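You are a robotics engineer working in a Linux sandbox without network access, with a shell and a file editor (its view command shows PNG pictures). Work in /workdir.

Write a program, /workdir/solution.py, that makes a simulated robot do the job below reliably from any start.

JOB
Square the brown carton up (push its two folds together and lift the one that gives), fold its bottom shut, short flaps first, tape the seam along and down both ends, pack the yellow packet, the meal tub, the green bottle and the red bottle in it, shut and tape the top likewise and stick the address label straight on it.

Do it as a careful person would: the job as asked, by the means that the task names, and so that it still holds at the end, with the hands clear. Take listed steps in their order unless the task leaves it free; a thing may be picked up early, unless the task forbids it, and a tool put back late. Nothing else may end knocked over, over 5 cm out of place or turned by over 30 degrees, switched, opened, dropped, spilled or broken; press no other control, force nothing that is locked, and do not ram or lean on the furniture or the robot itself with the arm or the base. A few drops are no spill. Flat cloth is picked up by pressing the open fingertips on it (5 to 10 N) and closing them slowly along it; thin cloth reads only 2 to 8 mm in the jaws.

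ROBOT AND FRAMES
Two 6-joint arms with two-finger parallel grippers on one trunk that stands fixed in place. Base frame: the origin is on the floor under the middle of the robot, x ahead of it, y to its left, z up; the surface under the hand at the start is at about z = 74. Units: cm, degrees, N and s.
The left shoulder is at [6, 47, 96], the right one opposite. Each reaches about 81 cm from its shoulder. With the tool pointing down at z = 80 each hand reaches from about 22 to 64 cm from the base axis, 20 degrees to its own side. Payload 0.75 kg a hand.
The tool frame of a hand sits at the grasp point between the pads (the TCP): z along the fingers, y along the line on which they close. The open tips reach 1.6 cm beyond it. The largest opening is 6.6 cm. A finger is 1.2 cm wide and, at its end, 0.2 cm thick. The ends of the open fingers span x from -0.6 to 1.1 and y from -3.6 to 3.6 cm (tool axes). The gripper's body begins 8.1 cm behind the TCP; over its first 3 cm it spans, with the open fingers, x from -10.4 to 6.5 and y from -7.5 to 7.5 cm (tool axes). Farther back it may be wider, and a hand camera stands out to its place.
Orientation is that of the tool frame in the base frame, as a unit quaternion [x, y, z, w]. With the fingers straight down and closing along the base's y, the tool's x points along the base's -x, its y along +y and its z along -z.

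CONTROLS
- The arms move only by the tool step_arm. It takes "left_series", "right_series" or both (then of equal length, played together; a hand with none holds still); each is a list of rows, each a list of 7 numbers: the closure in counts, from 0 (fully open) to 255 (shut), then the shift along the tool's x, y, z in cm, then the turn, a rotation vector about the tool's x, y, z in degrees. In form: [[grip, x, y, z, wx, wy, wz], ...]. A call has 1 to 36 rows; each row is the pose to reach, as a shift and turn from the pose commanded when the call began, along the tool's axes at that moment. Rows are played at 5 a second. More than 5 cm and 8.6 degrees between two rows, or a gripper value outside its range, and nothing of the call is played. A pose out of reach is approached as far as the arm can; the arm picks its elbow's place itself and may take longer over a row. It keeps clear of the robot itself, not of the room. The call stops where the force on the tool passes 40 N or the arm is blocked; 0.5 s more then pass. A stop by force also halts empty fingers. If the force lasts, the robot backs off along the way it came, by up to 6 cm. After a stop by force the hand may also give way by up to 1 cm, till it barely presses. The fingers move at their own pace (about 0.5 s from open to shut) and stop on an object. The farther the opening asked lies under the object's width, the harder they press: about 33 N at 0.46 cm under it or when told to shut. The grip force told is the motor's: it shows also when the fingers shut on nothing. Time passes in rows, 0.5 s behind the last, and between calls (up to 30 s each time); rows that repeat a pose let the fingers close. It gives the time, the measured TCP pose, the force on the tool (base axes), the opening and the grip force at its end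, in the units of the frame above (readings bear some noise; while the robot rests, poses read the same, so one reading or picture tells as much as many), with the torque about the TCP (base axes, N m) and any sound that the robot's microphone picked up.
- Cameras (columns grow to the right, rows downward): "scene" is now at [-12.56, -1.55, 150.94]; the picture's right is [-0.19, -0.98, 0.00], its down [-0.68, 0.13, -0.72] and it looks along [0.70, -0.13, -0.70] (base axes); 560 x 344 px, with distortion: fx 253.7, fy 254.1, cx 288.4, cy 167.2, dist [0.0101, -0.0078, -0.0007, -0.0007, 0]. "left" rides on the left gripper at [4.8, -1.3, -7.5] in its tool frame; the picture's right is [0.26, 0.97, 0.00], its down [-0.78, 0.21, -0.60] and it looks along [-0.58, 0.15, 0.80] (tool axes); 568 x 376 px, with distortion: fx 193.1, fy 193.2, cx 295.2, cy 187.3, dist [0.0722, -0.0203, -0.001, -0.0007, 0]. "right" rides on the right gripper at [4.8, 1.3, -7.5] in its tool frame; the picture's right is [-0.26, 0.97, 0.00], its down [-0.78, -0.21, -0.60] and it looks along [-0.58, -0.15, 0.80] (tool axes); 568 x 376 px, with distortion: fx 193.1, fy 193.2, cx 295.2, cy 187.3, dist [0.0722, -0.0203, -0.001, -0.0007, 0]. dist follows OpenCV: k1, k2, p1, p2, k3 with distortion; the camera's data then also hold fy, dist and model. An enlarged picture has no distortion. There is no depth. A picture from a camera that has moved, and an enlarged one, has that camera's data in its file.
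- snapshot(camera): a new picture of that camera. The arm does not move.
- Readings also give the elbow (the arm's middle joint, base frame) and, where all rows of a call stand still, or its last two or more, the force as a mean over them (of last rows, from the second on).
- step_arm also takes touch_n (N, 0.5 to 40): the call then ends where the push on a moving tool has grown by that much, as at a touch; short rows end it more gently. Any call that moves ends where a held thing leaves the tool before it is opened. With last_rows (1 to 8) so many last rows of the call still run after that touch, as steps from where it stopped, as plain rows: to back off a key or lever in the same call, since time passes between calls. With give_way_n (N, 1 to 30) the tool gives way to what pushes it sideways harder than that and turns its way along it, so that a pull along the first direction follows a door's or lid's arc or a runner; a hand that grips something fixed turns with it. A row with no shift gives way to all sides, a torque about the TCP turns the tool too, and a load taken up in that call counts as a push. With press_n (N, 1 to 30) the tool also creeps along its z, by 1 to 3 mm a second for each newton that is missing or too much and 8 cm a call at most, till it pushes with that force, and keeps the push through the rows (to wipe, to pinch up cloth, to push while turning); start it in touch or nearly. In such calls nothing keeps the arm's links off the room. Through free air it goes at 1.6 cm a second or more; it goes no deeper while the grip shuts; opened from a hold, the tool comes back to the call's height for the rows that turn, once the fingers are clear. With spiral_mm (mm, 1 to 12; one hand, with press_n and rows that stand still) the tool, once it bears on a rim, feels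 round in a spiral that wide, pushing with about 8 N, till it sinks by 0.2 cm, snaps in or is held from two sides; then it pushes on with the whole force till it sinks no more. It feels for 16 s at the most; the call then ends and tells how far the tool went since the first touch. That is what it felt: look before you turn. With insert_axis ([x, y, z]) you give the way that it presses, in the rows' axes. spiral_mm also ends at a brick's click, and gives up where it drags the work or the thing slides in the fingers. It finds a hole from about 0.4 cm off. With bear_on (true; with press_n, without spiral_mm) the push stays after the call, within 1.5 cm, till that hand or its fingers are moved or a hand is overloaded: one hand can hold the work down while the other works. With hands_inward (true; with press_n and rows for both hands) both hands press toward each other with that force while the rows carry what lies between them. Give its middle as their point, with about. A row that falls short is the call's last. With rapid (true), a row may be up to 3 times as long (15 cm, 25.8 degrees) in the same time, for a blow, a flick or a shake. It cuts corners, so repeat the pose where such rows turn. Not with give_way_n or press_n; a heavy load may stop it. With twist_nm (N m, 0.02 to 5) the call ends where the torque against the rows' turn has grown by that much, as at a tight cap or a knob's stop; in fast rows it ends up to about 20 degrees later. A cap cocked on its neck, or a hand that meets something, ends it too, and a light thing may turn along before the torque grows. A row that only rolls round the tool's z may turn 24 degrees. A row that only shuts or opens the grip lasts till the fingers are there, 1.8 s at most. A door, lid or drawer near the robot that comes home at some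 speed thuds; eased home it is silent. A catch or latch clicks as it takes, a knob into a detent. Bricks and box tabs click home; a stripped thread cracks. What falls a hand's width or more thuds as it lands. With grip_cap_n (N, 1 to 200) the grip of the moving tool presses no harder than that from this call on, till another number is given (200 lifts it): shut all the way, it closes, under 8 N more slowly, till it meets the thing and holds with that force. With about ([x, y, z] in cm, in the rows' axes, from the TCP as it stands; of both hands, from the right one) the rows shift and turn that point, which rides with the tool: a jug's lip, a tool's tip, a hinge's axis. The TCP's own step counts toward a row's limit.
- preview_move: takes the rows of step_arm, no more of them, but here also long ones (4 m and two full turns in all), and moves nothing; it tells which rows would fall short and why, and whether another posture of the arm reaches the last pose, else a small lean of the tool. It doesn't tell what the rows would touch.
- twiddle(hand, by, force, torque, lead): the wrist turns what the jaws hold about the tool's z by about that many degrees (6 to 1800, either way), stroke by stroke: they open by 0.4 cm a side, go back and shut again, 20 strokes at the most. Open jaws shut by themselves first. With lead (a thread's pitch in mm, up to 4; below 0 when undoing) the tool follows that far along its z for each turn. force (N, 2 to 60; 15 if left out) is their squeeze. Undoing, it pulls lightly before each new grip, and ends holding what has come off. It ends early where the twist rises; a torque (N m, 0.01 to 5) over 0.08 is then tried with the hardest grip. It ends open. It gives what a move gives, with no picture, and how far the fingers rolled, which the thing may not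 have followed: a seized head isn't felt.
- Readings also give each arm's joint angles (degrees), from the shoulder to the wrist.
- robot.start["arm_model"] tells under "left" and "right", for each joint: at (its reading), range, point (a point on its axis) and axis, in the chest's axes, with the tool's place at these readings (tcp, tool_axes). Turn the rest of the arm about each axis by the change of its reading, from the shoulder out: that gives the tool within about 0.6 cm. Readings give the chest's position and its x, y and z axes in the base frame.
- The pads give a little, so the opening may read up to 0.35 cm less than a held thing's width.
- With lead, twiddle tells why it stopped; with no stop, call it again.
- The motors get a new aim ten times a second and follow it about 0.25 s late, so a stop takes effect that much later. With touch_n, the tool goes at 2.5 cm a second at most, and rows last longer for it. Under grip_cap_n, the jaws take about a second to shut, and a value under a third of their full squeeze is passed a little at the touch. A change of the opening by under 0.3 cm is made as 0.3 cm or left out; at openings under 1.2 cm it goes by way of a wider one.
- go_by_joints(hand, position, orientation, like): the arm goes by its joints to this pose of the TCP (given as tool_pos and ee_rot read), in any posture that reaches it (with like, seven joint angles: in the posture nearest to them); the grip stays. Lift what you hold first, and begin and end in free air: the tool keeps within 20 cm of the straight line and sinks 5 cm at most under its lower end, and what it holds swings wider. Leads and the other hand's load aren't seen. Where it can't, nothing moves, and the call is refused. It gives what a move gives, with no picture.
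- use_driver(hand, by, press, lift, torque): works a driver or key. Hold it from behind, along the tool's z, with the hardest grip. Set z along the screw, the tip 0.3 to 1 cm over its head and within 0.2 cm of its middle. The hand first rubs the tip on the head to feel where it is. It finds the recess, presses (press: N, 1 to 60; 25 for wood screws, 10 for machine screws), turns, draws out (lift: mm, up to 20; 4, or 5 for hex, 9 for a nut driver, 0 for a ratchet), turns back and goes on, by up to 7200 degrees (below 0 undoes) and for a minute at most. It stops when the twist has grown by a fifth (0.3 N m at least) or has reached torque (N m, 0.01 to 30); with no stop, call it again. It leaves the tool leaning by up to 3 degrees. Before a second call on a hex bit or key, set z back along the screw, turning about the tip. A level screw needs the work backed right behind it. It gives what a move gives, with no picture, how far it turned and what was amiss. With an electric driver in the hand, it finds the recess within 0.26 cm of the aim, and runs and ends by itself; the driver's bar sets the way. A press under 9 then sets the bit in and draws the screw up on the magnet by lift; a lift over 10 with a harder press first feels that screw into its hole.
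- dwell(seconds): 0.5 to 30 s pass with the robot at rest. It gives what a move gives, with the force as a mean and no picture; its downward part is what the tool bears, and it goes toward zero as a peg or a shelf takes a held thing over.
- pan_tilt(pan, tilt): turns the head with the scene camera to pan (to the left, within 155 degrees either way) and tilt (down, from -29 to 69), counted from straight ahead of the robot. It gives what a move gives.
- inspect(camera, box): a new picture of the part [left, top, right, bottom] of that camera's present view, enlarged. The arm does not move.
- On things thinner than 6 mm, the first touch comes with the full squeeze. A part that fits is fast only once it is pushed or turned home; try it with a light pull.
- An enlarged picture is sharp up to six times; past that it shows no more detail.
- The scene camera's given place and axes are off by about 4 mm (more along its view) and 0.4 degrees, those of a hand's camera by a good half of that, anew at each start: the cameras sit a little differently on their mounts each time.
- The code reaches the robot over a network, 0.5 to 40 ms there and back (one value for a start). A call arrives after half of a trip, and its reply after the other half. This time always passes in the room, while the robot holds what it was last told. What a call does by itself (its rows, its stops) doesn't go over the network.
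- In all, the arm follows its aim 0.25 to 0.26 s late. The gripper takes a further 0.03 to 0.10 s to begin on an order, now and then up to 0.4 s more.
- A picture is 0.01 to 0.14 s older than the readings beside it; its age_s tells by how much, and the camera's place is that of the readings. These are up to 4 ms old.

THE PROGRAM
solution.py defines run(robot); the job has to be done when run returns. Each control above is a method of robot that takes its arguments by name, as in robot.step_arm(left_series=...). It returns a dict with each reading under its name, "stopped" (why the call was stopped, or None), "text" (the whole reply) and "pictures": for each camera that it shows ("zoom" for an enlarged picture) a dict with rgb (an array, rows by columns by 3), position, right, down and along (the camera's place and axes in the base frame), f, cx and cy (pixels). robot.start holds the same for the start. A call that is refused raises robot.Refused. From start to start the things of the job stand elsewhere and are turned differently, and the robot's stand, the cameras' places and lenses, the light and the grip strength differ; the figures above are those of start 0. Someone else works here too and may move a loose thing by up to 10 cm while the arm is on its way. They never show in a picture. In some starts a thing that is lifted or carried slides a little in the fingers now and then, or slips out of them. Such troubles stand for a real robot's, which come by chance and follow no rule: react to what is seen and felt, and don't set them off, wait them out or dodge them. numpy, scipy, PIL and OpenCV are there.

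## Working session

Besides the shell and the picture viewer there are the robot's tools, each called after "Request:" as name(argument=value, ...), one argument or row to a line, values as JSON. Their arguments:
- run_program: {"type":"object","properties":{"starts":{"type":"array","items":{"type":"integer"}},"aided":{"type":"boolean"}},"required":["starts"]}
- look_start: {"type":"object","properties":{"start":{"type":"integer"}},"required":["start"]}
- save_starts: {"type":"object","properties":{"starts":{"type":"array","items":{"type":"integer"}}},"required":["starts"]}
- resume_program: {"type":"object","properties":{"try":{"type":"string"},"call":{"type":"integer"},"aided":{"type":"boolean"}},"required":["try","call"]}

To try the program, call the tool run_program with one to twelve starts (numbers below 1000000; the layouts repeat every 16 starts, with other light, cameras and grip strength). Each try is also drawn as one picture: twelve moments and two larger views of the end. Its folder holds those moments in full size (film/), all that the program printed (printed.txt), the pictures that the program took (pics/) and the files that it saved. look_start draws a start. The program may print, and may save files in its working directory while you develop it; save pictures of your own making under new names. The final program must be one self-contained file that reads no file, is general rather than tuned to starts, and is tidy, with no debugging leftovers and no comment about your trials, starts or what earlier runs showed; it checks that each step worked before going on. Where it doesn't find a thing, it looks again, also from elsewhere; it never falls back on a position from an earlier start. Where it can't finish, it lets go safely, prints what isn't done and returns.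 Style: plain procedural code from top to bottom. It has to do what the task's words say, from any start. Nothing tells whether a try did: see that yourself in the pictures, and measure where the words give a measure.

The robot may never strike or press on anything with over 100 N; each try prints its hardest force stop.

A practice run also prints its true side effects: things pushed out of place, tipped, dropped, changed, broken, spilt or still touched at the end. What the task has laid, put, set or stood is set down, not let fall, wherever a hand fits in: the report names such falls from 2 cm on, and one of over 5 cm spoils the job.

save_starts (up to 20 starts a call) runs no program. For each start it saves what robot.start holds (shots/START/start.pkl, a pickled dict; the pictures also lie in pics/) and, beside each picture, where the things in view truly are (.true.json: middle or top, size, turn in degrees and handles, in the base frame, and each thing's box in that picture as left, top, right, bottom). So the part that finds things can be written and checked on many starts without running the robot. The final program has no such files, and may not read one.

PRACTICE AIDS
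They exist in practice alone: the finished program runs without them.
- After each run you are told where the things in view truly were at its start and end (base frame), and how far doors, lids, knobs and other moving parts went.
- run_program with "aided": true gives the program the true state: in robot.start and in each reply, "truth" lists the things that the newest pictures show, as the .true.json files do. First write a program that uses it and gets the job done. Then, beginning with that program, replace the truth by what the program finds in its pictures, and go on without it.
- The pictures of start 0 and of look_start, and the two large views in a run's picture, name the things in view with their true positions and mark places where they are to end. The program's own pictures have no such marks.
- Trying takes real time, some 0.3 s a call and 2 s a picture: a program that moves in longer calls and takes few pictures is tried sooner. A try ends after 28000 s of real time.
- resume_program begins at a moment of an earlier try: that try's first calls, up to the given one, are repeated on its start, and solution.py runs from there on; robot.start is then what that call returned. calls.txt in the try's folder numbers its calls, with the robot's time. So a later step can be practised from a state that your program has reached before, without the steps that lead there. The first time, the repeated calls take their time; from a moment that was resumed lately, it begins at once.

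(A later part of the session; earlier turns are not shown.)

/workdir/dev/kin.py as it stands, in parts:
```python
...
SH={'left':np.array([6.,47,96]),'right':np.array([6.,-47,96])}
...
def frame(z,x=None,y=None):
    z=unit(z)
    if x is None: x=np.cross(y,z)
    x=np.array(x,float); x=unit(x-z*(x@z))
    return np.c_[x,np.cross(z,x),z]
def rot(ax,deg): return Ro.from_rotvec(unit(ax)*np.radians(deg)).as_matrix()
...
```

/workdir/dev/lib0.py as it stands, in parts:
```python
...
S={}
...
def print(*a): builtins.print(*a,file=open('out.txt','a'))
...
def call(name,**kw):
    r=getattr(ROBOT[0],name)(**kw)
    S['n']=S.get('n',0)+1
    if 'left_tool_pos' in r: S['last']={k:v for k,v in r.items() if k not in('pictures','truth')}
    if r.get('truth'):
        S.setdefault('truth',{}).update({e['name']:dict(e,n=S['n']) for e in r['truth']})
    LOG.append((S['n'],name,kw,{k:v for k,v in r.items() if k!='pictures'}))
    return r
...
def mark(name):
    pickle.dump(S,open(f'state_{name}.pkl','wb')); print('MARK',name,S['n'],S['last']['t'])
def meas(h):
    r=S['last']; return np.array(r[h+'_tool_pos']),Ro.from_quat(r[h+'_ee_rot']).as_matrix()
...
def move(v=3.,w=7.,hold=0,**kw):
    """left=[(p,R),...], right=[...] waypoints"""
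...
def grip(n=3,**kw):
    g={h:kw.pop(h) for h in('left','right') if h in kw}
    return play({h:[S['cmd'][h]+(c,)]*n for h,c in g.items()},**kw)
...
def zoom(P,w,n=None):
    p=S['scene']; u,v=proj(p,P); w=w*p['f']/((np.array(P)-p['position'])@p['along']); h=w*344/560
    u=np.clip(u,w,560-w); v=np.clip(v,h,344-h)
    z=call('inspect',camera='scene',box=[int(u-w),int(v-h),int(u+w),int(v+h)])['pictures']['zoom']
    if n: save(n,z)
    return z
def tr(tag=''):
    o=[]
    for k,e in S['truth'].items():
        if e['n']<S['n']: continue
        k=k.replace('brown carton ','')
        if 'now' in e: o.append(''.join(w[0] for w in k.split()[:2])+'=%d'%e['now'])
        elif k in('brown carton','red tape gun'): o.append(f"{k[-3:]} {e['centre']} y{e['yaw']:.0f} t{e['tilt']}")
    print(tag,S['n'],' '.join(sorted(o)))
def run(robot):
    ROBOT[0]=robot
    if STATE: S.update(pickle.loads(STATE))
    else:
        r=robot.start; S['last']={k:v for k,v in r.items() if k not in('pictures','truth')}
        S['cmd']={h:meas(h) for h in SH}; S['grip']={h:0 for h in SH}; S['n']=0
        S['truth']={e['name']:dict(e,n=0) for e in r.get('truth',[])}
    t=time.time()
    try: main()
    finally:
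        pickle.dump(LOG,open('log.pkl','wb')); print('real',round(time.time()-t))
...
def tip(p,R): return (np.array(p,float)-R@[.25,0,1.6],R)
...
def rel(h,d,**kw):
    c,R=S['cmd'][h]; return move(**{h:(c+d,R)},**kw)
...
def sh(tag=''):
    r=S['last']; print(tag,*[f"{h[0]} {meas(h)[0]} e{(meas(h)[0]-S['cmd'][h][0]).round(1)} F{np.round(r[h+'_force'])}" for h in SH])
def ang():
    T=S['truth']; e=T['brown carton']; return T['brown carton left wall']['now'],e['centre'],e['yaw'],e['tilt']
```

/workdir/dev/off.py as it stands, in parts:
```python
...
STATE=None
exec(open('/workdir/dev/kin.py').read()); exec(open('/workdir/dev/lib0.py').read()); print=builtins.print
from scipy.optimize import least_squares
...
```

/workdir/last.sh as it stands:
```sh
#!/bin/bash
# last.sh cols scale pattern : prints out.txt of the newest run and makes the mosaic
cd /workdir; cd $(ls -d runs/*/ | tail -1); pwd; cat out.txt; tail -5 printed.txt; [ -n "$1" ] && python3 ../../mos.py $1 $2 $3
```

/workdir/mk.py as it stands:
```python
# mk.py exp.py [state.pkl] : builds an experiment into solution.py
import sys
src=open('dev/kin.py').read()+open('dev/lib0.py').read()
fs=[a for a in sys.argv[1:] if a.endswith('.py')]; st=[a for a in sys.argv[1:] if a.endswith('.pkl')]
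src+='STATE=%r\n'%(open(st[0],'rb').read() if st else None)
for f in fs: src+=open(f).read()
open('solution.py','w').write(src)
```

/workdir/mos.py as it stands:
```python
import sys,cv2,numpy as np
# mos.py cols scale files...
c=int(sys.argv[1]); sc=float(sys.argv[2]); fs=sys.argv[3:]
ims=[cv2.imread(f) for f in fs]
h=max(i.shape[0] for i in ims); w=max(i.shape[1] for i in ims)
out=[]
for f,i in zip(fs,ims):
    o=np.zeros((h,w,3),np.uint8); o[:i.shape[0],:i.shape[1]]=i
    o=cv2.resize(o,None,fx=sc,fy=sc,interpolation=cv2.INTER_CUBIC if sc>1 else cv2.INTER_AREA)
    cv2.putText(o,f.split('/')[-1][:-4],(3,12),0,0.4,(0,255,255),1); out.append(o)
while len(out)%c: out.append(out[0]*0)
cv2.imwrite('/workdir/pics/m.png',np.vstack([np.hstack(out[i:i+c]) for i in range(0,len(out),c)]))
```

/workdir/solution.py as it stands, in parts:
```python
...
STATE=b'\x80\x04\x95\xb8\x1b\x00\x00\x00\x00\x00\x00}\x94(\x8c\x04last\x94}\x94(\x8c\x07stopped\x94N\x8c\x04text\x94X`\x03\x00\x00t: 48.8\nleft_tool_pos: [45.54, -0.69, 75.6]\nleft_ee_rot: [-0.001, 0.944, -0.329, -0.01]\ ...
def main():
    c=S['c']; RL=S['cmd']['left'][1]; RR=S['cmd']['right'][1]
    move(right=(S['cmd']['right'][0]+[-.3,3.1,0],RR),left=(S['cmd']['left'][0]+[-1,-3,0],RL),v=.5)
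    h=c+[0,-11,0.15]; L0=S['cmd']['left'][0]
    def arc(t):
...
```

Request:
resume_program(
  try="016_start6",
  call=28,
  aided=true,
)

```text
start 6: the program ran to its end; ended at 93 s after 18 calls; force stops 0; side effects: order back is still touched; picture: runs/017_start6/film.png
truly, at the start (base frame, cm): brown carton middle [50.0, -4.0, 74.2], turned -90.0 degrees; yellow packet middle [54.6, 31.7, 75.7], turned -180.0 degrees; brown carton inside top [45.3, -4.0, 81.8], turned -90.0 degrees; meal tub middle [49.8, 24.4, 76.2], turned 177.0 degrees; green bottle middle [33.6, 21.8, 78.2], turned -9.0 degrees; red bottle middle [49.0, 13.8, 78.2], turned 50.0 degrees; address label middle [61.0, 17.0, 81.5], turned -90.0 degrees; brown carton left bottom flap middle [41.3, -0.5, 74.8], turned to 0.0 degrees (shut 90.0, open 0.0); brown carton front bottom flap middle [40.9, -4.0, 74.2], turned to 0.0 degrees (shut 90.0, open 0.0); brown carton back bottom flap middle [40.9, -19.0, 75.1], turned to 0.0 degrees (shut 90.0, open 0.0); brown carton left wall middle [50.0, -0.5, 74.8], turned to 2.0 degrees (shut 90.0, open 0.0); label feeder middle [63.6, 17.0, 77.7], turned -90.0 degrees; brown carton back wall middle [50.0, -19.0, 75.1], turned to 178.0 degrees (shut 90.0, open 0.0); brown carton left top flap middle [58.7, -0.5, 74.8], turned to 0.0 degrees (shut 90.0, open 0.0)
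truly, at the end (base frame, cm): brown carton middle [46.4, -20.5, 74.2], turned -88.0 degrees; yellow packet middle [54.6, 31.7, 75.7], turned -180.0 degrees; brown carton inside top [41.7, -20.6, 81.8], turned -88.0 degrees; meal tub middle [49.8, 24.4, 76.2], turned 177.0 degrees; green bottle middle [33.6, 21.8, 78.2], turned -9.0 degrees; red bottle middle [49.2, 14.1, 78.2], turned 50.0 degrees; address label middle [61.0, 17.0, 81.5], turned -90.0 degrees; brown carton left wall middle [45.9, -6.2, 81.1], turned to 114.0 degrees (shut 90.0, open 0.0); brown carton right wall middle [46.6, -28.6, 81.3], turned to 114.0 degrees (shut 90.0, open 0.0); brown carton left bottom flap middle [37.1, -6.5, 81.1], turned to 0.0 degrees (shut 90.0, open 0.0); brown carton back wall middle [46.1, -14.3, 88.2], turned to 66.0 degrees (shut 90.0, open 0.0); brown carton left top flap middle [54.6, -5.9, 81.1], turned to 0.0 degrees (shut 90.0, open 0.0); brown carton right bottom flap middle [37.9, -28.9, 81.3], turned to 0.1 degrees (shut 90.0, open 0.0); brown carton right top flap middle [55.4, -28.2, 81.3], turned to 0.1 degrees (shut 90.0, open 0.0); brown carton back bottom flap middle [37.0, -14.7, 88.2], turned to 0.0 degrees (shut 90.0, open 0.0); brown carton back top flap middle [55.3, -14.0, 88.2], turned to 0.0 degrees (shut 90.0, open 0.0)
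truly, parts that move: brown carton left bottom flap turns from 90 (shut) to 0 (open) degrees: 0 at the start, 0 to 0 on the way, 0 at the end; brown carton front bottom flap turns from 90 (shut) to 0 (open) degrees: 0 at the start, 0 to 1 on the way, 1 at the end; brown carton back bottom flap turns from 90 (shut) to 0 (open) degrees: 0 at the start, 0 to 0 on the way, 0 at the end; brown carton left wall turns from 90 (shut) to 0 (open) degrees: 2 at the start, 2 to 126.2 on the way, 114 at the end; brown carton back wall turns from 90 (shut) to 0 (open) degrees: 178 at the start, 53.8 to 178 on the way, 66 at the end; brown carton left top flap turns from 90 (shut) to 0 (open) degrees: 0 at the start, 0 to 0 on the way, 0 at the end; brown carton right wall turns from 90 (shut) to 0 (open) degrees: 2 at the start, 2 to 126.2 on the way, 114 at the end; brown carton right bottom flap turns from 90 (shut) to 0 (open) degrees: 0.1 at the start, 0.1 to 0.1 on the way, 0.1 at the end
```

```bash
cd /workdir; ./last.sh 2 1 'a?.png' | cut -c1-200
```

```text
/workdir/runs/017_start6
(7.0, [47.3, -12.8, 75.7], -93.0, 8) l [47.43 -1.08 75.58] e[1.8 2.3 0.2] F[9. 3. 5.] r [ 46.26 -38.95  82.45] e[-0.2 -3.1 -0.9] F[ -2. -12.  -4.]
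(56.8, [47.3, -13.0, 74.2], -92.0, 0) l [47.14 -1.07 75.37] e[1.3 1.7 0. ] F[12. -4.  1.] r [ 46.74 -33.2   88.2 ] e[ 0.2 -2.1 -0.2] F[-2. -8.  1.]
(89.2, [47.2, -13.0, 74.3], -92.0, 1) l [47.09 -1.05 75.37] e[1.2 1.7 0. ] F[ 9. -0.  0.] r [ 46.84 -25.51  90.8 ] e[ 0.3 -1.5  0.7] F[-6. -8.  8.]
MARK s90 33 61.1
(89.2, [47.2, -13.0, 74.3], -92.0, 1) l [47.08 -1.04 75.38] e[1.2 1.7 0. ] F[ 8. -0. -1.] r [ 46.85 -25.5   90.8 ] e[ 0.4 -1.5  0.7] F[-6. -7.  8.]
(81.1, [47.2, -13.0, 74.3], -92.0, 0) l [47.04 -1.05 75.38] e[1.2 1.7 0. ] F[ 6. -0.  0.] r [ 46.83 -27.55  90.57] e[ 0.3 -0.5  0.4] F[ 6. -1.  6.]
(69.9, [47.1, -13.0, 74.2], -92.0, 0) l [46.99 -1.11 75.39] e[1.1 1.7 0.1] F[7. 1. 1.] r [ 46.51 -30.29  89.87] e[ 0.  -0.3 -0.3] F[ 8.  0. -1.]
(69.9, [46.9, -13.2, 74.2], -92.0, 0) l [46.74 -1.26 75.37] e[0.9 1.5 0. ] F[5. 2. 0.] r [ 46.47 -30.38  89.88] e[-0.  -0.4 -0.3] F[ 6.  1. -0.]
(94.7, [47.5, -13.6, 74.3], -91.0, 1) l [47.18 -0.64 75.34] e[1.3 2.1 0. ] F[ 3. 10.  3.] r [ 47.33 -24.72  90.79] e[ 0.8 -3.3  0.9] F[-10. -18.  15.]
(92.9, [47.4, -13.6, 74.3], -91.0, 1) l [46.98 -0.89 75.36] e[1.1 1.9 0. ] F[3. 4. 2.] r [ 47.16 -25.1   90.88] e[ 0.7 -0.7  1. ] F[ 5. -1. 11.]
(81.4, [47.1, -13.5, 74.3], -90.0, 1) l [46.28 -1.53 75.37] e[0.4 1.2 0. ] F[3. 2. 0.] r [ 47.01 -27.88  90.69] e[ 0.5 -0.5  0.8] F[ 8. -1.  8.]
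(81.1, [47.1, -13.5, 74.3], -90.0, 1) l [46.25 -1.55 75.37] e[0.4 1.2 0. ] F[2. 3. 2.] r [ 46.93 -27.95  90.65] e[ 0.4 -0.5  0.7] F[ 5. -1.  8.]
(124.7, [47.2, -18.3, 75.1], -93.0, 5) l [47.32 -0.43 75.38] e[1.5 2.3 0. ] F[4. 4. 4.] r [ 47.03 -22.47  89.27] e[ 0.5 -2.6 -0.3] F[-6. -7.  1.]
(126.2, [46.7, -20.1, 75.1], -89.0, 5) l [45.7  -1.89 75.38] e[-0.1  0.9  0. ] F[ 1.  2. -0.] r [ 46.61 -23.17  89.39] e[ 0.1 -0.3 -0.2] F[8. 2. 0.]
(114.0, [46.4, -20.4, 74.2], -88.0, 0) l [45.06 -2.43 75.37] e[-0.8  0.3  0. ] F[0. 2. 0.] r [ 46.38 -25.22  90.28] e[-0.1  0.7  0.7] F[6. 5. 7.]
(114.0, [46.4, -20.5, 74.2], -88.0, 0) l [45.04 -2.44 75.36] e[-0.8  0.3  0. ] F[0. 0. 0.] r [ 46.33 -25.31  90.28] e[-0.2  0.6  0.7] F[6. 4. 7.]
 46 bb=0 bt=0 bw=66 lb=0 lt=0 lw=114 rb=0 rt=0 rw=114 ton [46.4, -20.5, 74.2] y-88 t0
real 64
```

View /workdir/pics/m.png

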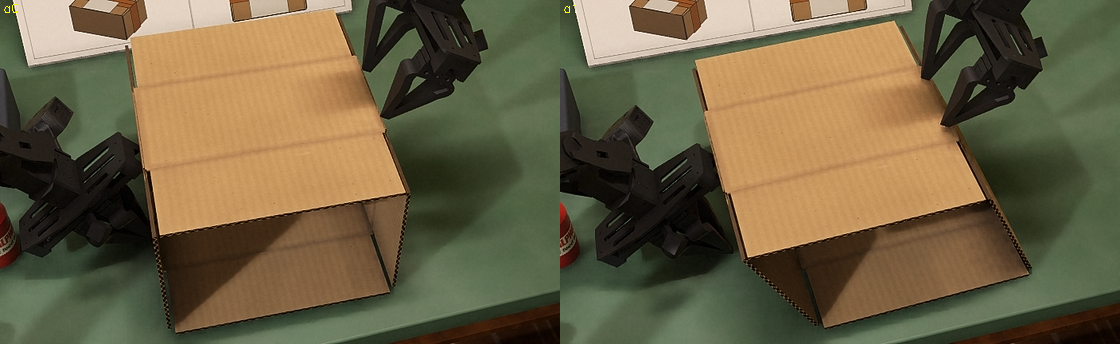

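```bash
cd /workdir; cat > dev/e6.py <<'E'
def main():
    RL=S['cmd']['left'][1]; RR=S['cmd']['right'][1]
    c=np.array(ang()[1]); h=c+[-.4,-11,0.15]
    def arc(t,r=14):
        a=np.radians(t); R=rot(X,30)@RR
        return (h+[0.2,-r*np.cos(a),r*np.sin(a)+.3]-R@[0,0,1.6],R)
    move(right=[arc(t) for t in range(86,40,-3)]); sh(ang())
    call('dwell',seconds=10); sh(ang())
    move(left=tip(c+[1,11.3,5.5],rot(X,-25)@RL))
    for t in (100,115):
        move(right=[arc(x) for x in range(55,t+1,3)],hold=3); sh(ang())
        move(right=[arc(x) for x in range(t,54,-3)]); sh(ang())
        call('dwell',seconds=5); sh(ang())
    move(left=tip(c+[0,22,20],RL))
    mark('tube')
    c=np.array(ang()[1]); C=rot(Z,ang()[2]+90)
    zoom([45,-15,82],28,'a0'); tr()
    e=S['truth']['brown carton back bottom flap']; p=np.array(e['pivot'])
    grip(right=255); R=frame([.8,.6,-.7],x=[0,0,-1])
    move(right=[(S['cmd']['right'][0]+[0,0,14],None),tip(p+C@[-6,0,3],R)])
    def fa(t): a=np.radians(t); return tip(p+C@[-6*np.cos(a),0,-6*np.sin(a)]+[0,0,.7],R)
    for t in (45,90,115):
        move(right=[fa(x) for x in range(0,t+1,5)],hold=3); tr(t)
        move(right=[fa(x) for x in range(t,-11,-10)]); tr('rel')
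        call('dwell',seconds=5); tr('later')
    zoom([45,-15,82],28,'a1'); tr()
E
python3 mk.py dev/e6.py runs/017_start6/state_s90.pkl
```

```text
(no output)
```

Request:
resume_program(
  try="017_start6",
  call=33,
  aided=true,
)

```text
start 6: the program ran to its end; ended at 152 s after 23 calls; force stops 0; side effects: none; picture: runs/018_start6/film.png
truly, at the start (base frame, cm): brown carton middle [50.0, -4.0, 74.2], turned -90.0 degrees; yellow packet middle [54.6, 31.7, 75.7], turned -180.0 degrees; brown carton inside top [45.3, -4.0, 81.8], turned -90.0 degrees; meal tub middle [49.8, 24.4, 76.2], turned 177.0 degrees; green bottle middle [33.6, 21.8, 78.2], turned -9.0 degrees; red bottle middle [49.0, 13.8, 78.2], turned 50.0 degrees; address label middle [61.0, 17.0, 81.5], turned -90.0 degrees; brown carton left bottom flap middle [41.3, -0.5, 74.8], turned to 0.0 degrees (shut 90.0, open 0.0); brown carton front bottom flap middle [40.9, -4.0, 74.2], turned to 0.0 degrees (shut 90.0, open 0.0); brown carton back bottom flap middle [40.9, -19.0, 75.1], turned to 0.0 degrees (shut 90.0, open 0.0); brown carton left wall middle [50.0, -0.5, 74.8], turned to 2.0 degrees (shut 90.0, open 0.0); label feeder middle [63.6, 17.0, 77.7], turned -90.0 degrees; brown carton back wall middle [50.0, -19.0, 75.1], turned to 178.0 degrees (shut 90.0, open 0.0); brown carton left top flap middle [58.7, -0.5, 74.8], turned to 0.0 degrees (shut 90.0, open 0.0)
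truly, at the end (base frame, cm): brown carton middle [46.3, -9.4, 74.2], turned -93.0 degrees; yellow packet middle [54.6, 31.7, 75.7], turned -180.0 degrees; brown carton inside top [41.6, -9.1, 81.8], turned -93.0 degrees; meal tub middle [49.8, 24.4, 76.2], turned 177.0 degrees; green bottle middle [33.6, 21.8, 78.2], turned -9.0 degrees; red bottle middle [49.2, 15.5, 78.2], turned 49.0 degrees; address label middle [61.0, 17.0, 81.5], turned -90.0 degrees; brown carton back bottom flap middle [36.4, -23.4, 77.9], turned to 0.3 degrees (shut 90.0, open 0.0); brown carton right bottom flap middle [36.5, -27.2, 75.9], turned to 0.1 degrees (shut 90.0, open 0.0); brown carton back wall middle [45.5, -23.9, 77.9], turned to 167.0 degrees (shut 90.0, open 0.0); brown carton front bottom flap middle [37.2, -8.8, 74.2], turned to 0.4 degrees (shut 90.0, open 0.0); brown carton left bottom flap middle [37.8, -5.1, 76.2], turned to 0.0 degrees (shut 90.0, open 0.0); brown carton back top flap middle [54.6, -24.5, 77.9], turned to 0.0 degrees (shut 90.0, open 0.0); brown carton left wall middle [46.5, -5.6, 76.2], turned to 13.0 degrees (shut 90.0, open 0.0); label feeder middle [63.6, 17.0, 77.7], turned -90.0 degrees; brown carton left top flap middle [55.3, -6.1, 76.2], turned to 0.0 degrees (shut 90.0, open 0.0)
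truly, parts that move: brown carton left bottom flap turns from 90 (shut) to 0 (open) degrees: 0 at the start, 0 to 0 on the way, 0 at the end; brown carton front bottom flap turns from 90 (shut) to 0 (open) degrees: 0 at the start, 0 to 0.4 on the way, 0.4 at the end; brown carton back bottom flap turns from 90 (shut) to 0 (open) degrees: 0 at the start, 0 to 0.3 on the way, 0.3 at the end; brown carton left wall turns from 90 (shut) to 0 (open) degrees: 2 at the start, 2 to 89.2 on the way, 13 at the end; brown carton back wall turns from 90 (shut) to 0 (open) degrees: 178 at the start, 90.8 to 178 on the way, 167 at the end; brown carton left top flap turns from 90 (shut) to 0 (open) degrees: 0 at the start, 0 to 0 on the way, 0 at the end; brown carton right wall turns from 90 (shut) to 0 (open) degrees: 2 at the start, 2 to 89.2 on the way, 13 at the end; brown carton right bottom flap turns from 90 (shut) to 0 (open) degrees: 0.1 at the start, 0.1 to 0.1 on the way, 0.1 at the end
```

```bash
cd /workdir; ./last.sh 2 1 'a?.png' | cut -c1-150
```

```text
/workdir/runs/018_start6
(47.7, [45.6, -14.3, 74.2], -91.0, 0) l [45.29 -2.41 75.38] e[-0.6  0.4  0. ] F[ 4. -3. -1.] r [ 46.47 -36.03  84.81] e[-0.5 -0.1  0.1] F[-6.  2.  3.]
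(47.4, [45.6, -14.3, 74.2], -91.0, 0) l [45.23 -2.43 75.37] e[-0.6  0.3  0. ] F[ 2. -1. -0.] r [ 46.58 -36.07  84.78] e[-0.4 -0.1  0. ] F[-2.  1.  2.]
(34.1, [46.0, -9.6, 74.2], -93.0, 0) l [47.16 -0.35 79.65] e[-1.3 -0.1 -0.8] F[ 5. -4. -4.] r [ 46.53 -23.5   89.09] e[-0.5 -0.5 -0.2] F[-5. -2.  1.]
(34.1, [46.0, -9.6, 74.2], -93.0, 0) l [47.16 -0.33 79.68] e[-1.3 -0.1 -0.8] F[ 6. -3. -3.] r [ 46.76 -33.41  87.37] e[-0.2  0.   0.4] F[-1. -0.  2.]
(34.1, [46.0, -9.6, 74.2], -93.0, 0) l [47.19 -0.29 79.73] e[-1.3 -0.  -0.7] F[ 4. -3. -3.] r [ 46.72 -33.44  87.32] e[-0.3 -0.   0.3] F[-1.  1.  1.]
(34.1, [46.0, -9.6, 74.2], -93.0, 0) l [47.19 -0.26 79.8 ] e[-1.3 -0.  -0.7] F[ 3. -2. -2.] r [ 46.57 -20.08  88.28] e[-0.4 -0.6  0. ] F[-6. -2.  2.]
(34.1, [46.0, -9.6, 74.2], -93.0, 0) l [47.21 -0.25 79.84] e[-1.2 -0.  -0.6] F[ 3. -3. -2.] r [ 46.74 -33.34  87.34] e[-0.3  0.1  0.3] F[-1.  1.  2.]
(34.1, [46.0, -9.6, 74.2], -93.0, 0) l [47.23 -0.24 79.9 ] e[-1.2  0.  -0.6] F[ 2. -2. -2.] r [ 46.7  -33.36  87.26] e[-0.3  0.1  0.2] F[-1.  0.  2.]
MARK tube 43 109.0
 44 bb=0 bt=0 bw=145 lb=0 lt=0 lw=34 rb=0 rt=0 rw=34 ton [46.0, -9.6, 74.2] y-93 t0
45 47 bb=0 bt=0 bw=159 fb=0 lb=0 lw=20 rb=0 rt=0 rw=20 ton [46.1, -9.5, 74.2] y-93 t0
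rel 48 bb=0 bt=0 bw=159 fb=0 lb=0 lw=20 rb=0 rt=0 rw=20 ton [46.1, -9.5, 74.2] y-93 t0
later 49 bb=0 bt=0 bw=159 fb=0 lb=0 lw=20 rb=0 rt=0 rw=20 ton [46.1, -9.5, 74.2] y-93 t0
90 50 bb=0 bt=0 bw=167 fb=0 lb=0 lw=12 rb=0 rt=0 rw=12 ton [46.4, -9.3, 74.2] y-92 t0
rel 51 bb=0 bt=0 bw=166 fb=0 lb=0 lw=14 rb=0 rt=0 rw=14 ton [46.3, -9.4, 74.2] y-93 t0
later 52 bb=0 bt=0 bw=166 fb=0 lb=0 lw=14 rb=0 rt=0 rw=14 ton [46.3, -9.4, 74.2] y-93 t0
115 53 bb=0 bt=0 bw=166 fb=0 lb=0 lw=13 rb=0 rt=0 rw=13 ton [46.6, -9.3, 74.2] y-92 t0
rel 54 bb=0 bt=0 bw=167 fb=0 lb=0 lw=13 rb=0 rt=0 rw=13 ton [46.3, -9.4, 74.2] y-93 t0
later 55 bb=0 bt=0 bw=167 fb=0 lb=0 lw=13 rb=0 rt=0 rw=13 ton [46.3, -9.4, 74.2] y-93 t0
 56 bb=0 bt=0 bw=167 fb=0 lb=0 lw=13 rb=0 rt=0 rw=13 ton [46.3, -9.4, 74.2] y-93 t0
real 80
```

View /workdir/pics/m.png

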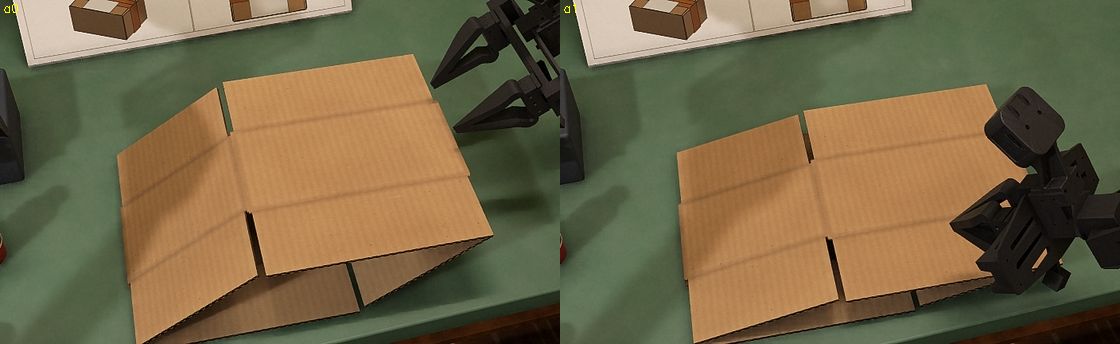

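```bash
cd /workdir; cat > dev/e6.py <<'E'
def main():
    RL=S['cmd']['left'][1]; RR=S['cmd']['right'][1]
    rel('right',[0,0,5],v=1); sh(ang())
    call('dwell',seconds=10); sh(ang())
    rel('left',[0,0,14],v=2); sh(ang())
    zoom([45,-15,82],28,'a0'); tr(); mark('tube')
    e=S['truth']['brown carton back bottom flap']; p=np.array(e['pivot']); C=rot(Z,ang()[2]+90)
    grip(right=255); R=frame([.8,.6,-.7],x=[0,0,-1])
    move(right=[(S['cmd']['right'][0]+[0,0,8],None),tip(p+C@[-6,0,7],R)])
    def fa(t): a=np.radians(t); return tip(p+C@[-6*np.cos(a),0,-6*np.sin(a)]+[0,0,.7],R)
    for t in (45,90,115):
        move(right=[fa(x) for x in range(0,t+1,5)],hold=3); tr(t)
        move(right=[fa(x) for x in range(t,-11,-10)]); tr('rel')
        call('dwell',seconds=5); tr('later')
    zoom([45,-15,82],28,'a1'); tr()
E
python3 mk.py dev/e6.py runs/017_start6/state_s90.pkl; python3 - <<'E'
s=open('/workdir/dev/lib0.py').read()
s=s.replace("    if STATE: S.update(pickle.loads(STATE))\n","""    if STATE:
        S.update(pickle.loads(STATE))
        if 't' in robot.start and abs(robot.start['t']-S['last']['t'])>.3:
            S['last']={k:v for k,v in robot.start.items() if k not in('pictures','truth')}; S['cmd']={h:meas(h) for h in SH}; print('state mismatch')
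""")
open('/workdir/dev/lib0.py','w').write(s)
E
python3 mk.py dev/e6.py runs/017_start6/state_s90.pkl
```

```text
(no output)
```

Request:
resume_program(
  try="017_start6",
  call=46,
  aided=true,
)

```text
start 6: the program ran to its end; ended at 150 s after 16 calls; force stops 0; side effects: none; picture: runs/019_start6/film.png
truly, at the start (base frame, cm): brown carton middle [50.0, -4.0, 74.2], turned -90.0 degrees; yellow packet middle [54.6, 31.7, 75.7], turned -180.0 degrees; brown carton inside top [45.3, -4.0, 81.8], turned -90.0 degrees; meal tub middle [49.8, 24.4, 76.2], turned 177.0 degrees; green bottle middle [33.6, 21.8, 78.2], turned -9.0 degrees; red bottle middle [49.0, 13.8, 78.2], turned 50.0 degrees; address label middle [61.0, 17.0, 81.5], turned -90.0 degrees; brown carton left bottom flap middle [41.3, -0.5, 74.8], turned to 0.0 degrees (shut 90.0, open 0.0); brown carton front bottom flap middle [40.9, -4.0, 74.2], turned to 0.0 degrees (shut 90.0, open 0.0); brown carton back bottom flap middle [40.9, -19.0, 75.1], turned to 0.0 degrees (shut 90.0, open 0.0); brown carton left wall middle [50.0, -0.5, 74.8], turned to 2.0 degrees (shut 90.0, open 0.0); label feeder middle [63.6, 17.0, 77.7], turned -90.0 degrees; brown carton back wall middle [50.0, -19.0, 75.1], turned to 178.0 degrees (shut 90.0, open 0.0); brown carton left top flap middle [58.7, -0.5, 74.8], turned to 0.0 degrees (shut 90.0, open 0.0)
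truly, at the end (base frame, cm): brown carton middle [47.2, -18.5, 74.2], turned -89.0 degrees; yellow packet middle [54.6, 31.7, 75.7], turned -180.0 degrees; brown carton inside top [42.5, -18.6, 81.8], turned -89.0 degrees; meal tub middle [49.8, 24.4, 76.2], turned 177.0 degrees; green bottle middle [33.6, 21.8, 78.2], turned -9.0 degrees; red bottle middle [49.2, 14.1, 78.2], turned 50.0 degrees; address label middle [61.0, 17.0, 81.5], turned -90.0 degrees; brown carton back bottom flap middle [38.4, -29.7, 84.6], turned to 1.6 degrees (shut 90.0, open 0.0); brown carton left wall middle [47.1, -12.9, 79.6], turned to 42.7 degrees (shut 90.0, open 0.0); brown carton right bottom flap middle [38.9, -35.4, 79.3], turned to 0.1 degrees (shut 90.0, open 0.0); brown carton back wall middle [47.5, -29.5, 84.7], turned to 137.3 degrees (shut 90.0, open 0.0); brown carton left bottom flap middle [38.4, -13.1, 79.6], turned to 0.0 degrees (shut 90.0, open 0.0); brown carton left top flap middle [55.8, -12.7, 79.6], turned to 0.0 degrees (shut 90.0, open 0.0); brown carton front bottom flap middle [38.1, -18.7, 74.2], turned to 1.0 degrees (shut 90.0, open 0.0); brown carton right wall middle [47.7, -35.2, 79.3], turned to 42.7 degrees (shut 90.0, open 0.0); brown carton back top flap middle [56.6, -29.3, 84.7], turned to 0.0 degrees (shut 90.0, open 0.0)
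truly, parts that move: brown carton left bottom flap turns from 90 (shut) to 0 (open) degrees: 0 at the start, 0 to 0 on the way, 0 at the end; brown carton front bottom flap turns from 90 (shut) to 0 (open) degrees: 0 at the start, 0 to 1.1 on the way, 1 at the end; brown carton back bottom flap turns from 90 (shut) to 0 (open) degrees: 0 at the start, 0 to 2.4 on the way, 1.6 at the end; brown carton left wall turns from 90 (shut) to 0 (open) degrees: 2 at the start, 2 to 126.2 on the way, 42.7 at the end; brown carton back wall turns from 90 (shut) to 0 (open) degrees: 178 at the start, 53.8 to 178 on the way, 137.3 at the end; brown carton left top flap turns from 90 (shut) to 0 (open) degrees: 0 at the start, 0 to 0 on the way, 0 at the end; brown carton right wall turns from 90 (shut) to 0 (open) degrees: 89.2 at the start, 32.3 to 126.2 on the way, 42.7 at the end; brown carton right top flap turns from 90 (shut) to 0 (open) degrees: 0.1 at the start, 0.1 to 0.1 on the way, 0.1 at the end
```

```bash
cd /workdir; ./last.sh 2 .9 'a?.png' | cut -c1-150
```

```text
/workdir/runs/019_start6
state mismatch
(71.6, [45.8, -18.9, 74.2], -87.0, 0) l [45.03 -2.46 75.37] e[ 0. -0.  0.] F[0. 1. 2.] r [ 45.91 -26.11  93.53] e[-0.4 -0.8 -1.8] F[-0. -0. -4.]
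(70.4, [45.8, -18.9, 74.2], -87.0, 0) l [45.02 -2.47 75.37] e[-0. -0.  0.] F[0. 1. 1.] r [ 46.03 -26.12  93.79] e[-0.3 -0.8 -1.5] F[ 2.  1. -2.]
(70.4, [45.8, -18.9, 74.2], -87.0, 0) l [44.68 -2.14 87.69] e[-0.4  0.3 -1.7] F[-0.  0. -5.] r [ 46.04 -26.13  93.82] e[-0.3 -0.8 -1.5] F[ 1.  2. -2.]
 37 bb=0 bt=0 bw=109 fb=1 lb=0 lt=0 lw=70 rb=0 rt=0 rw=70 ton [45.8, -18.9, 74.2] y-87 t0
MARK tube 37 107.0
45 40 bb=2 bt=0 bw=139 fb=1 lb=0 lt=0 lw=41 rb=0 rt=0 rw=41 ton [46.0, -18.8, 74.2] y-88 t0
rel 41 bb=1 bt=0 bw=135 fb=1 ft=0 lb=0 lt=0 lw=44 rb=0 rw=44 ton [46.0, -18.8, 74.2] y-88 t0
later 42 bb=1 bt=0 bw=135 fb=1 ft=0 lb=0 lt=0 lw=44 rb=0 rw=44 ton [46.0, -18.8, 74.2] y-88 t0
90 43 bb=1 bt=0 bw=147 fb=1 lb=0 lt=0 lw=32 rb=0 rt=0 rw=32 ton [46.6, -18.7, 74.2] y-88 t0
rel 44 bb=1 bt=0 bw=136 fb=1 ft=0 lb=0 lt=0 lw=43 rb=0 rw=43 ton [46.5, -18.6, 74.2] y-88 t0
later 45 bb=1 bt=0 bw=136 fb=1 ft=0 lb=0 lt=0 lw=43 rb=0 rw=43 ton [46.5, -18.6, 74.2] y-88 t0
115 46 bb=1 bt=0 bw=146 fb=1 lb=0 lt=0 lw=33 rb=0 rt=0 rw=33 ton [47.4, -18.5, 74.2] y-88 t0
rel 47 bb=1 bt=0 bw=137 fb=1 ft=0 lb=0 lt=0 lw=42 rb=0 rw=42 ton [47.2, -18.5, 74.2] y-89 t0
later 48 bb=1 bt=0 bw=137 fb=1 ft=0 lb=0 lt=0 lw=42 rb=0 rw=42 ton [47.2, -18.5, 74.2] y-89 t0
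 49 bb=1 bt=0 bw=137 fb=1 lb=0 lt=0 lw=42 rb=0 rw=42 ton [47.2, -18.5, 74.2] y-89 t0
real 54
```

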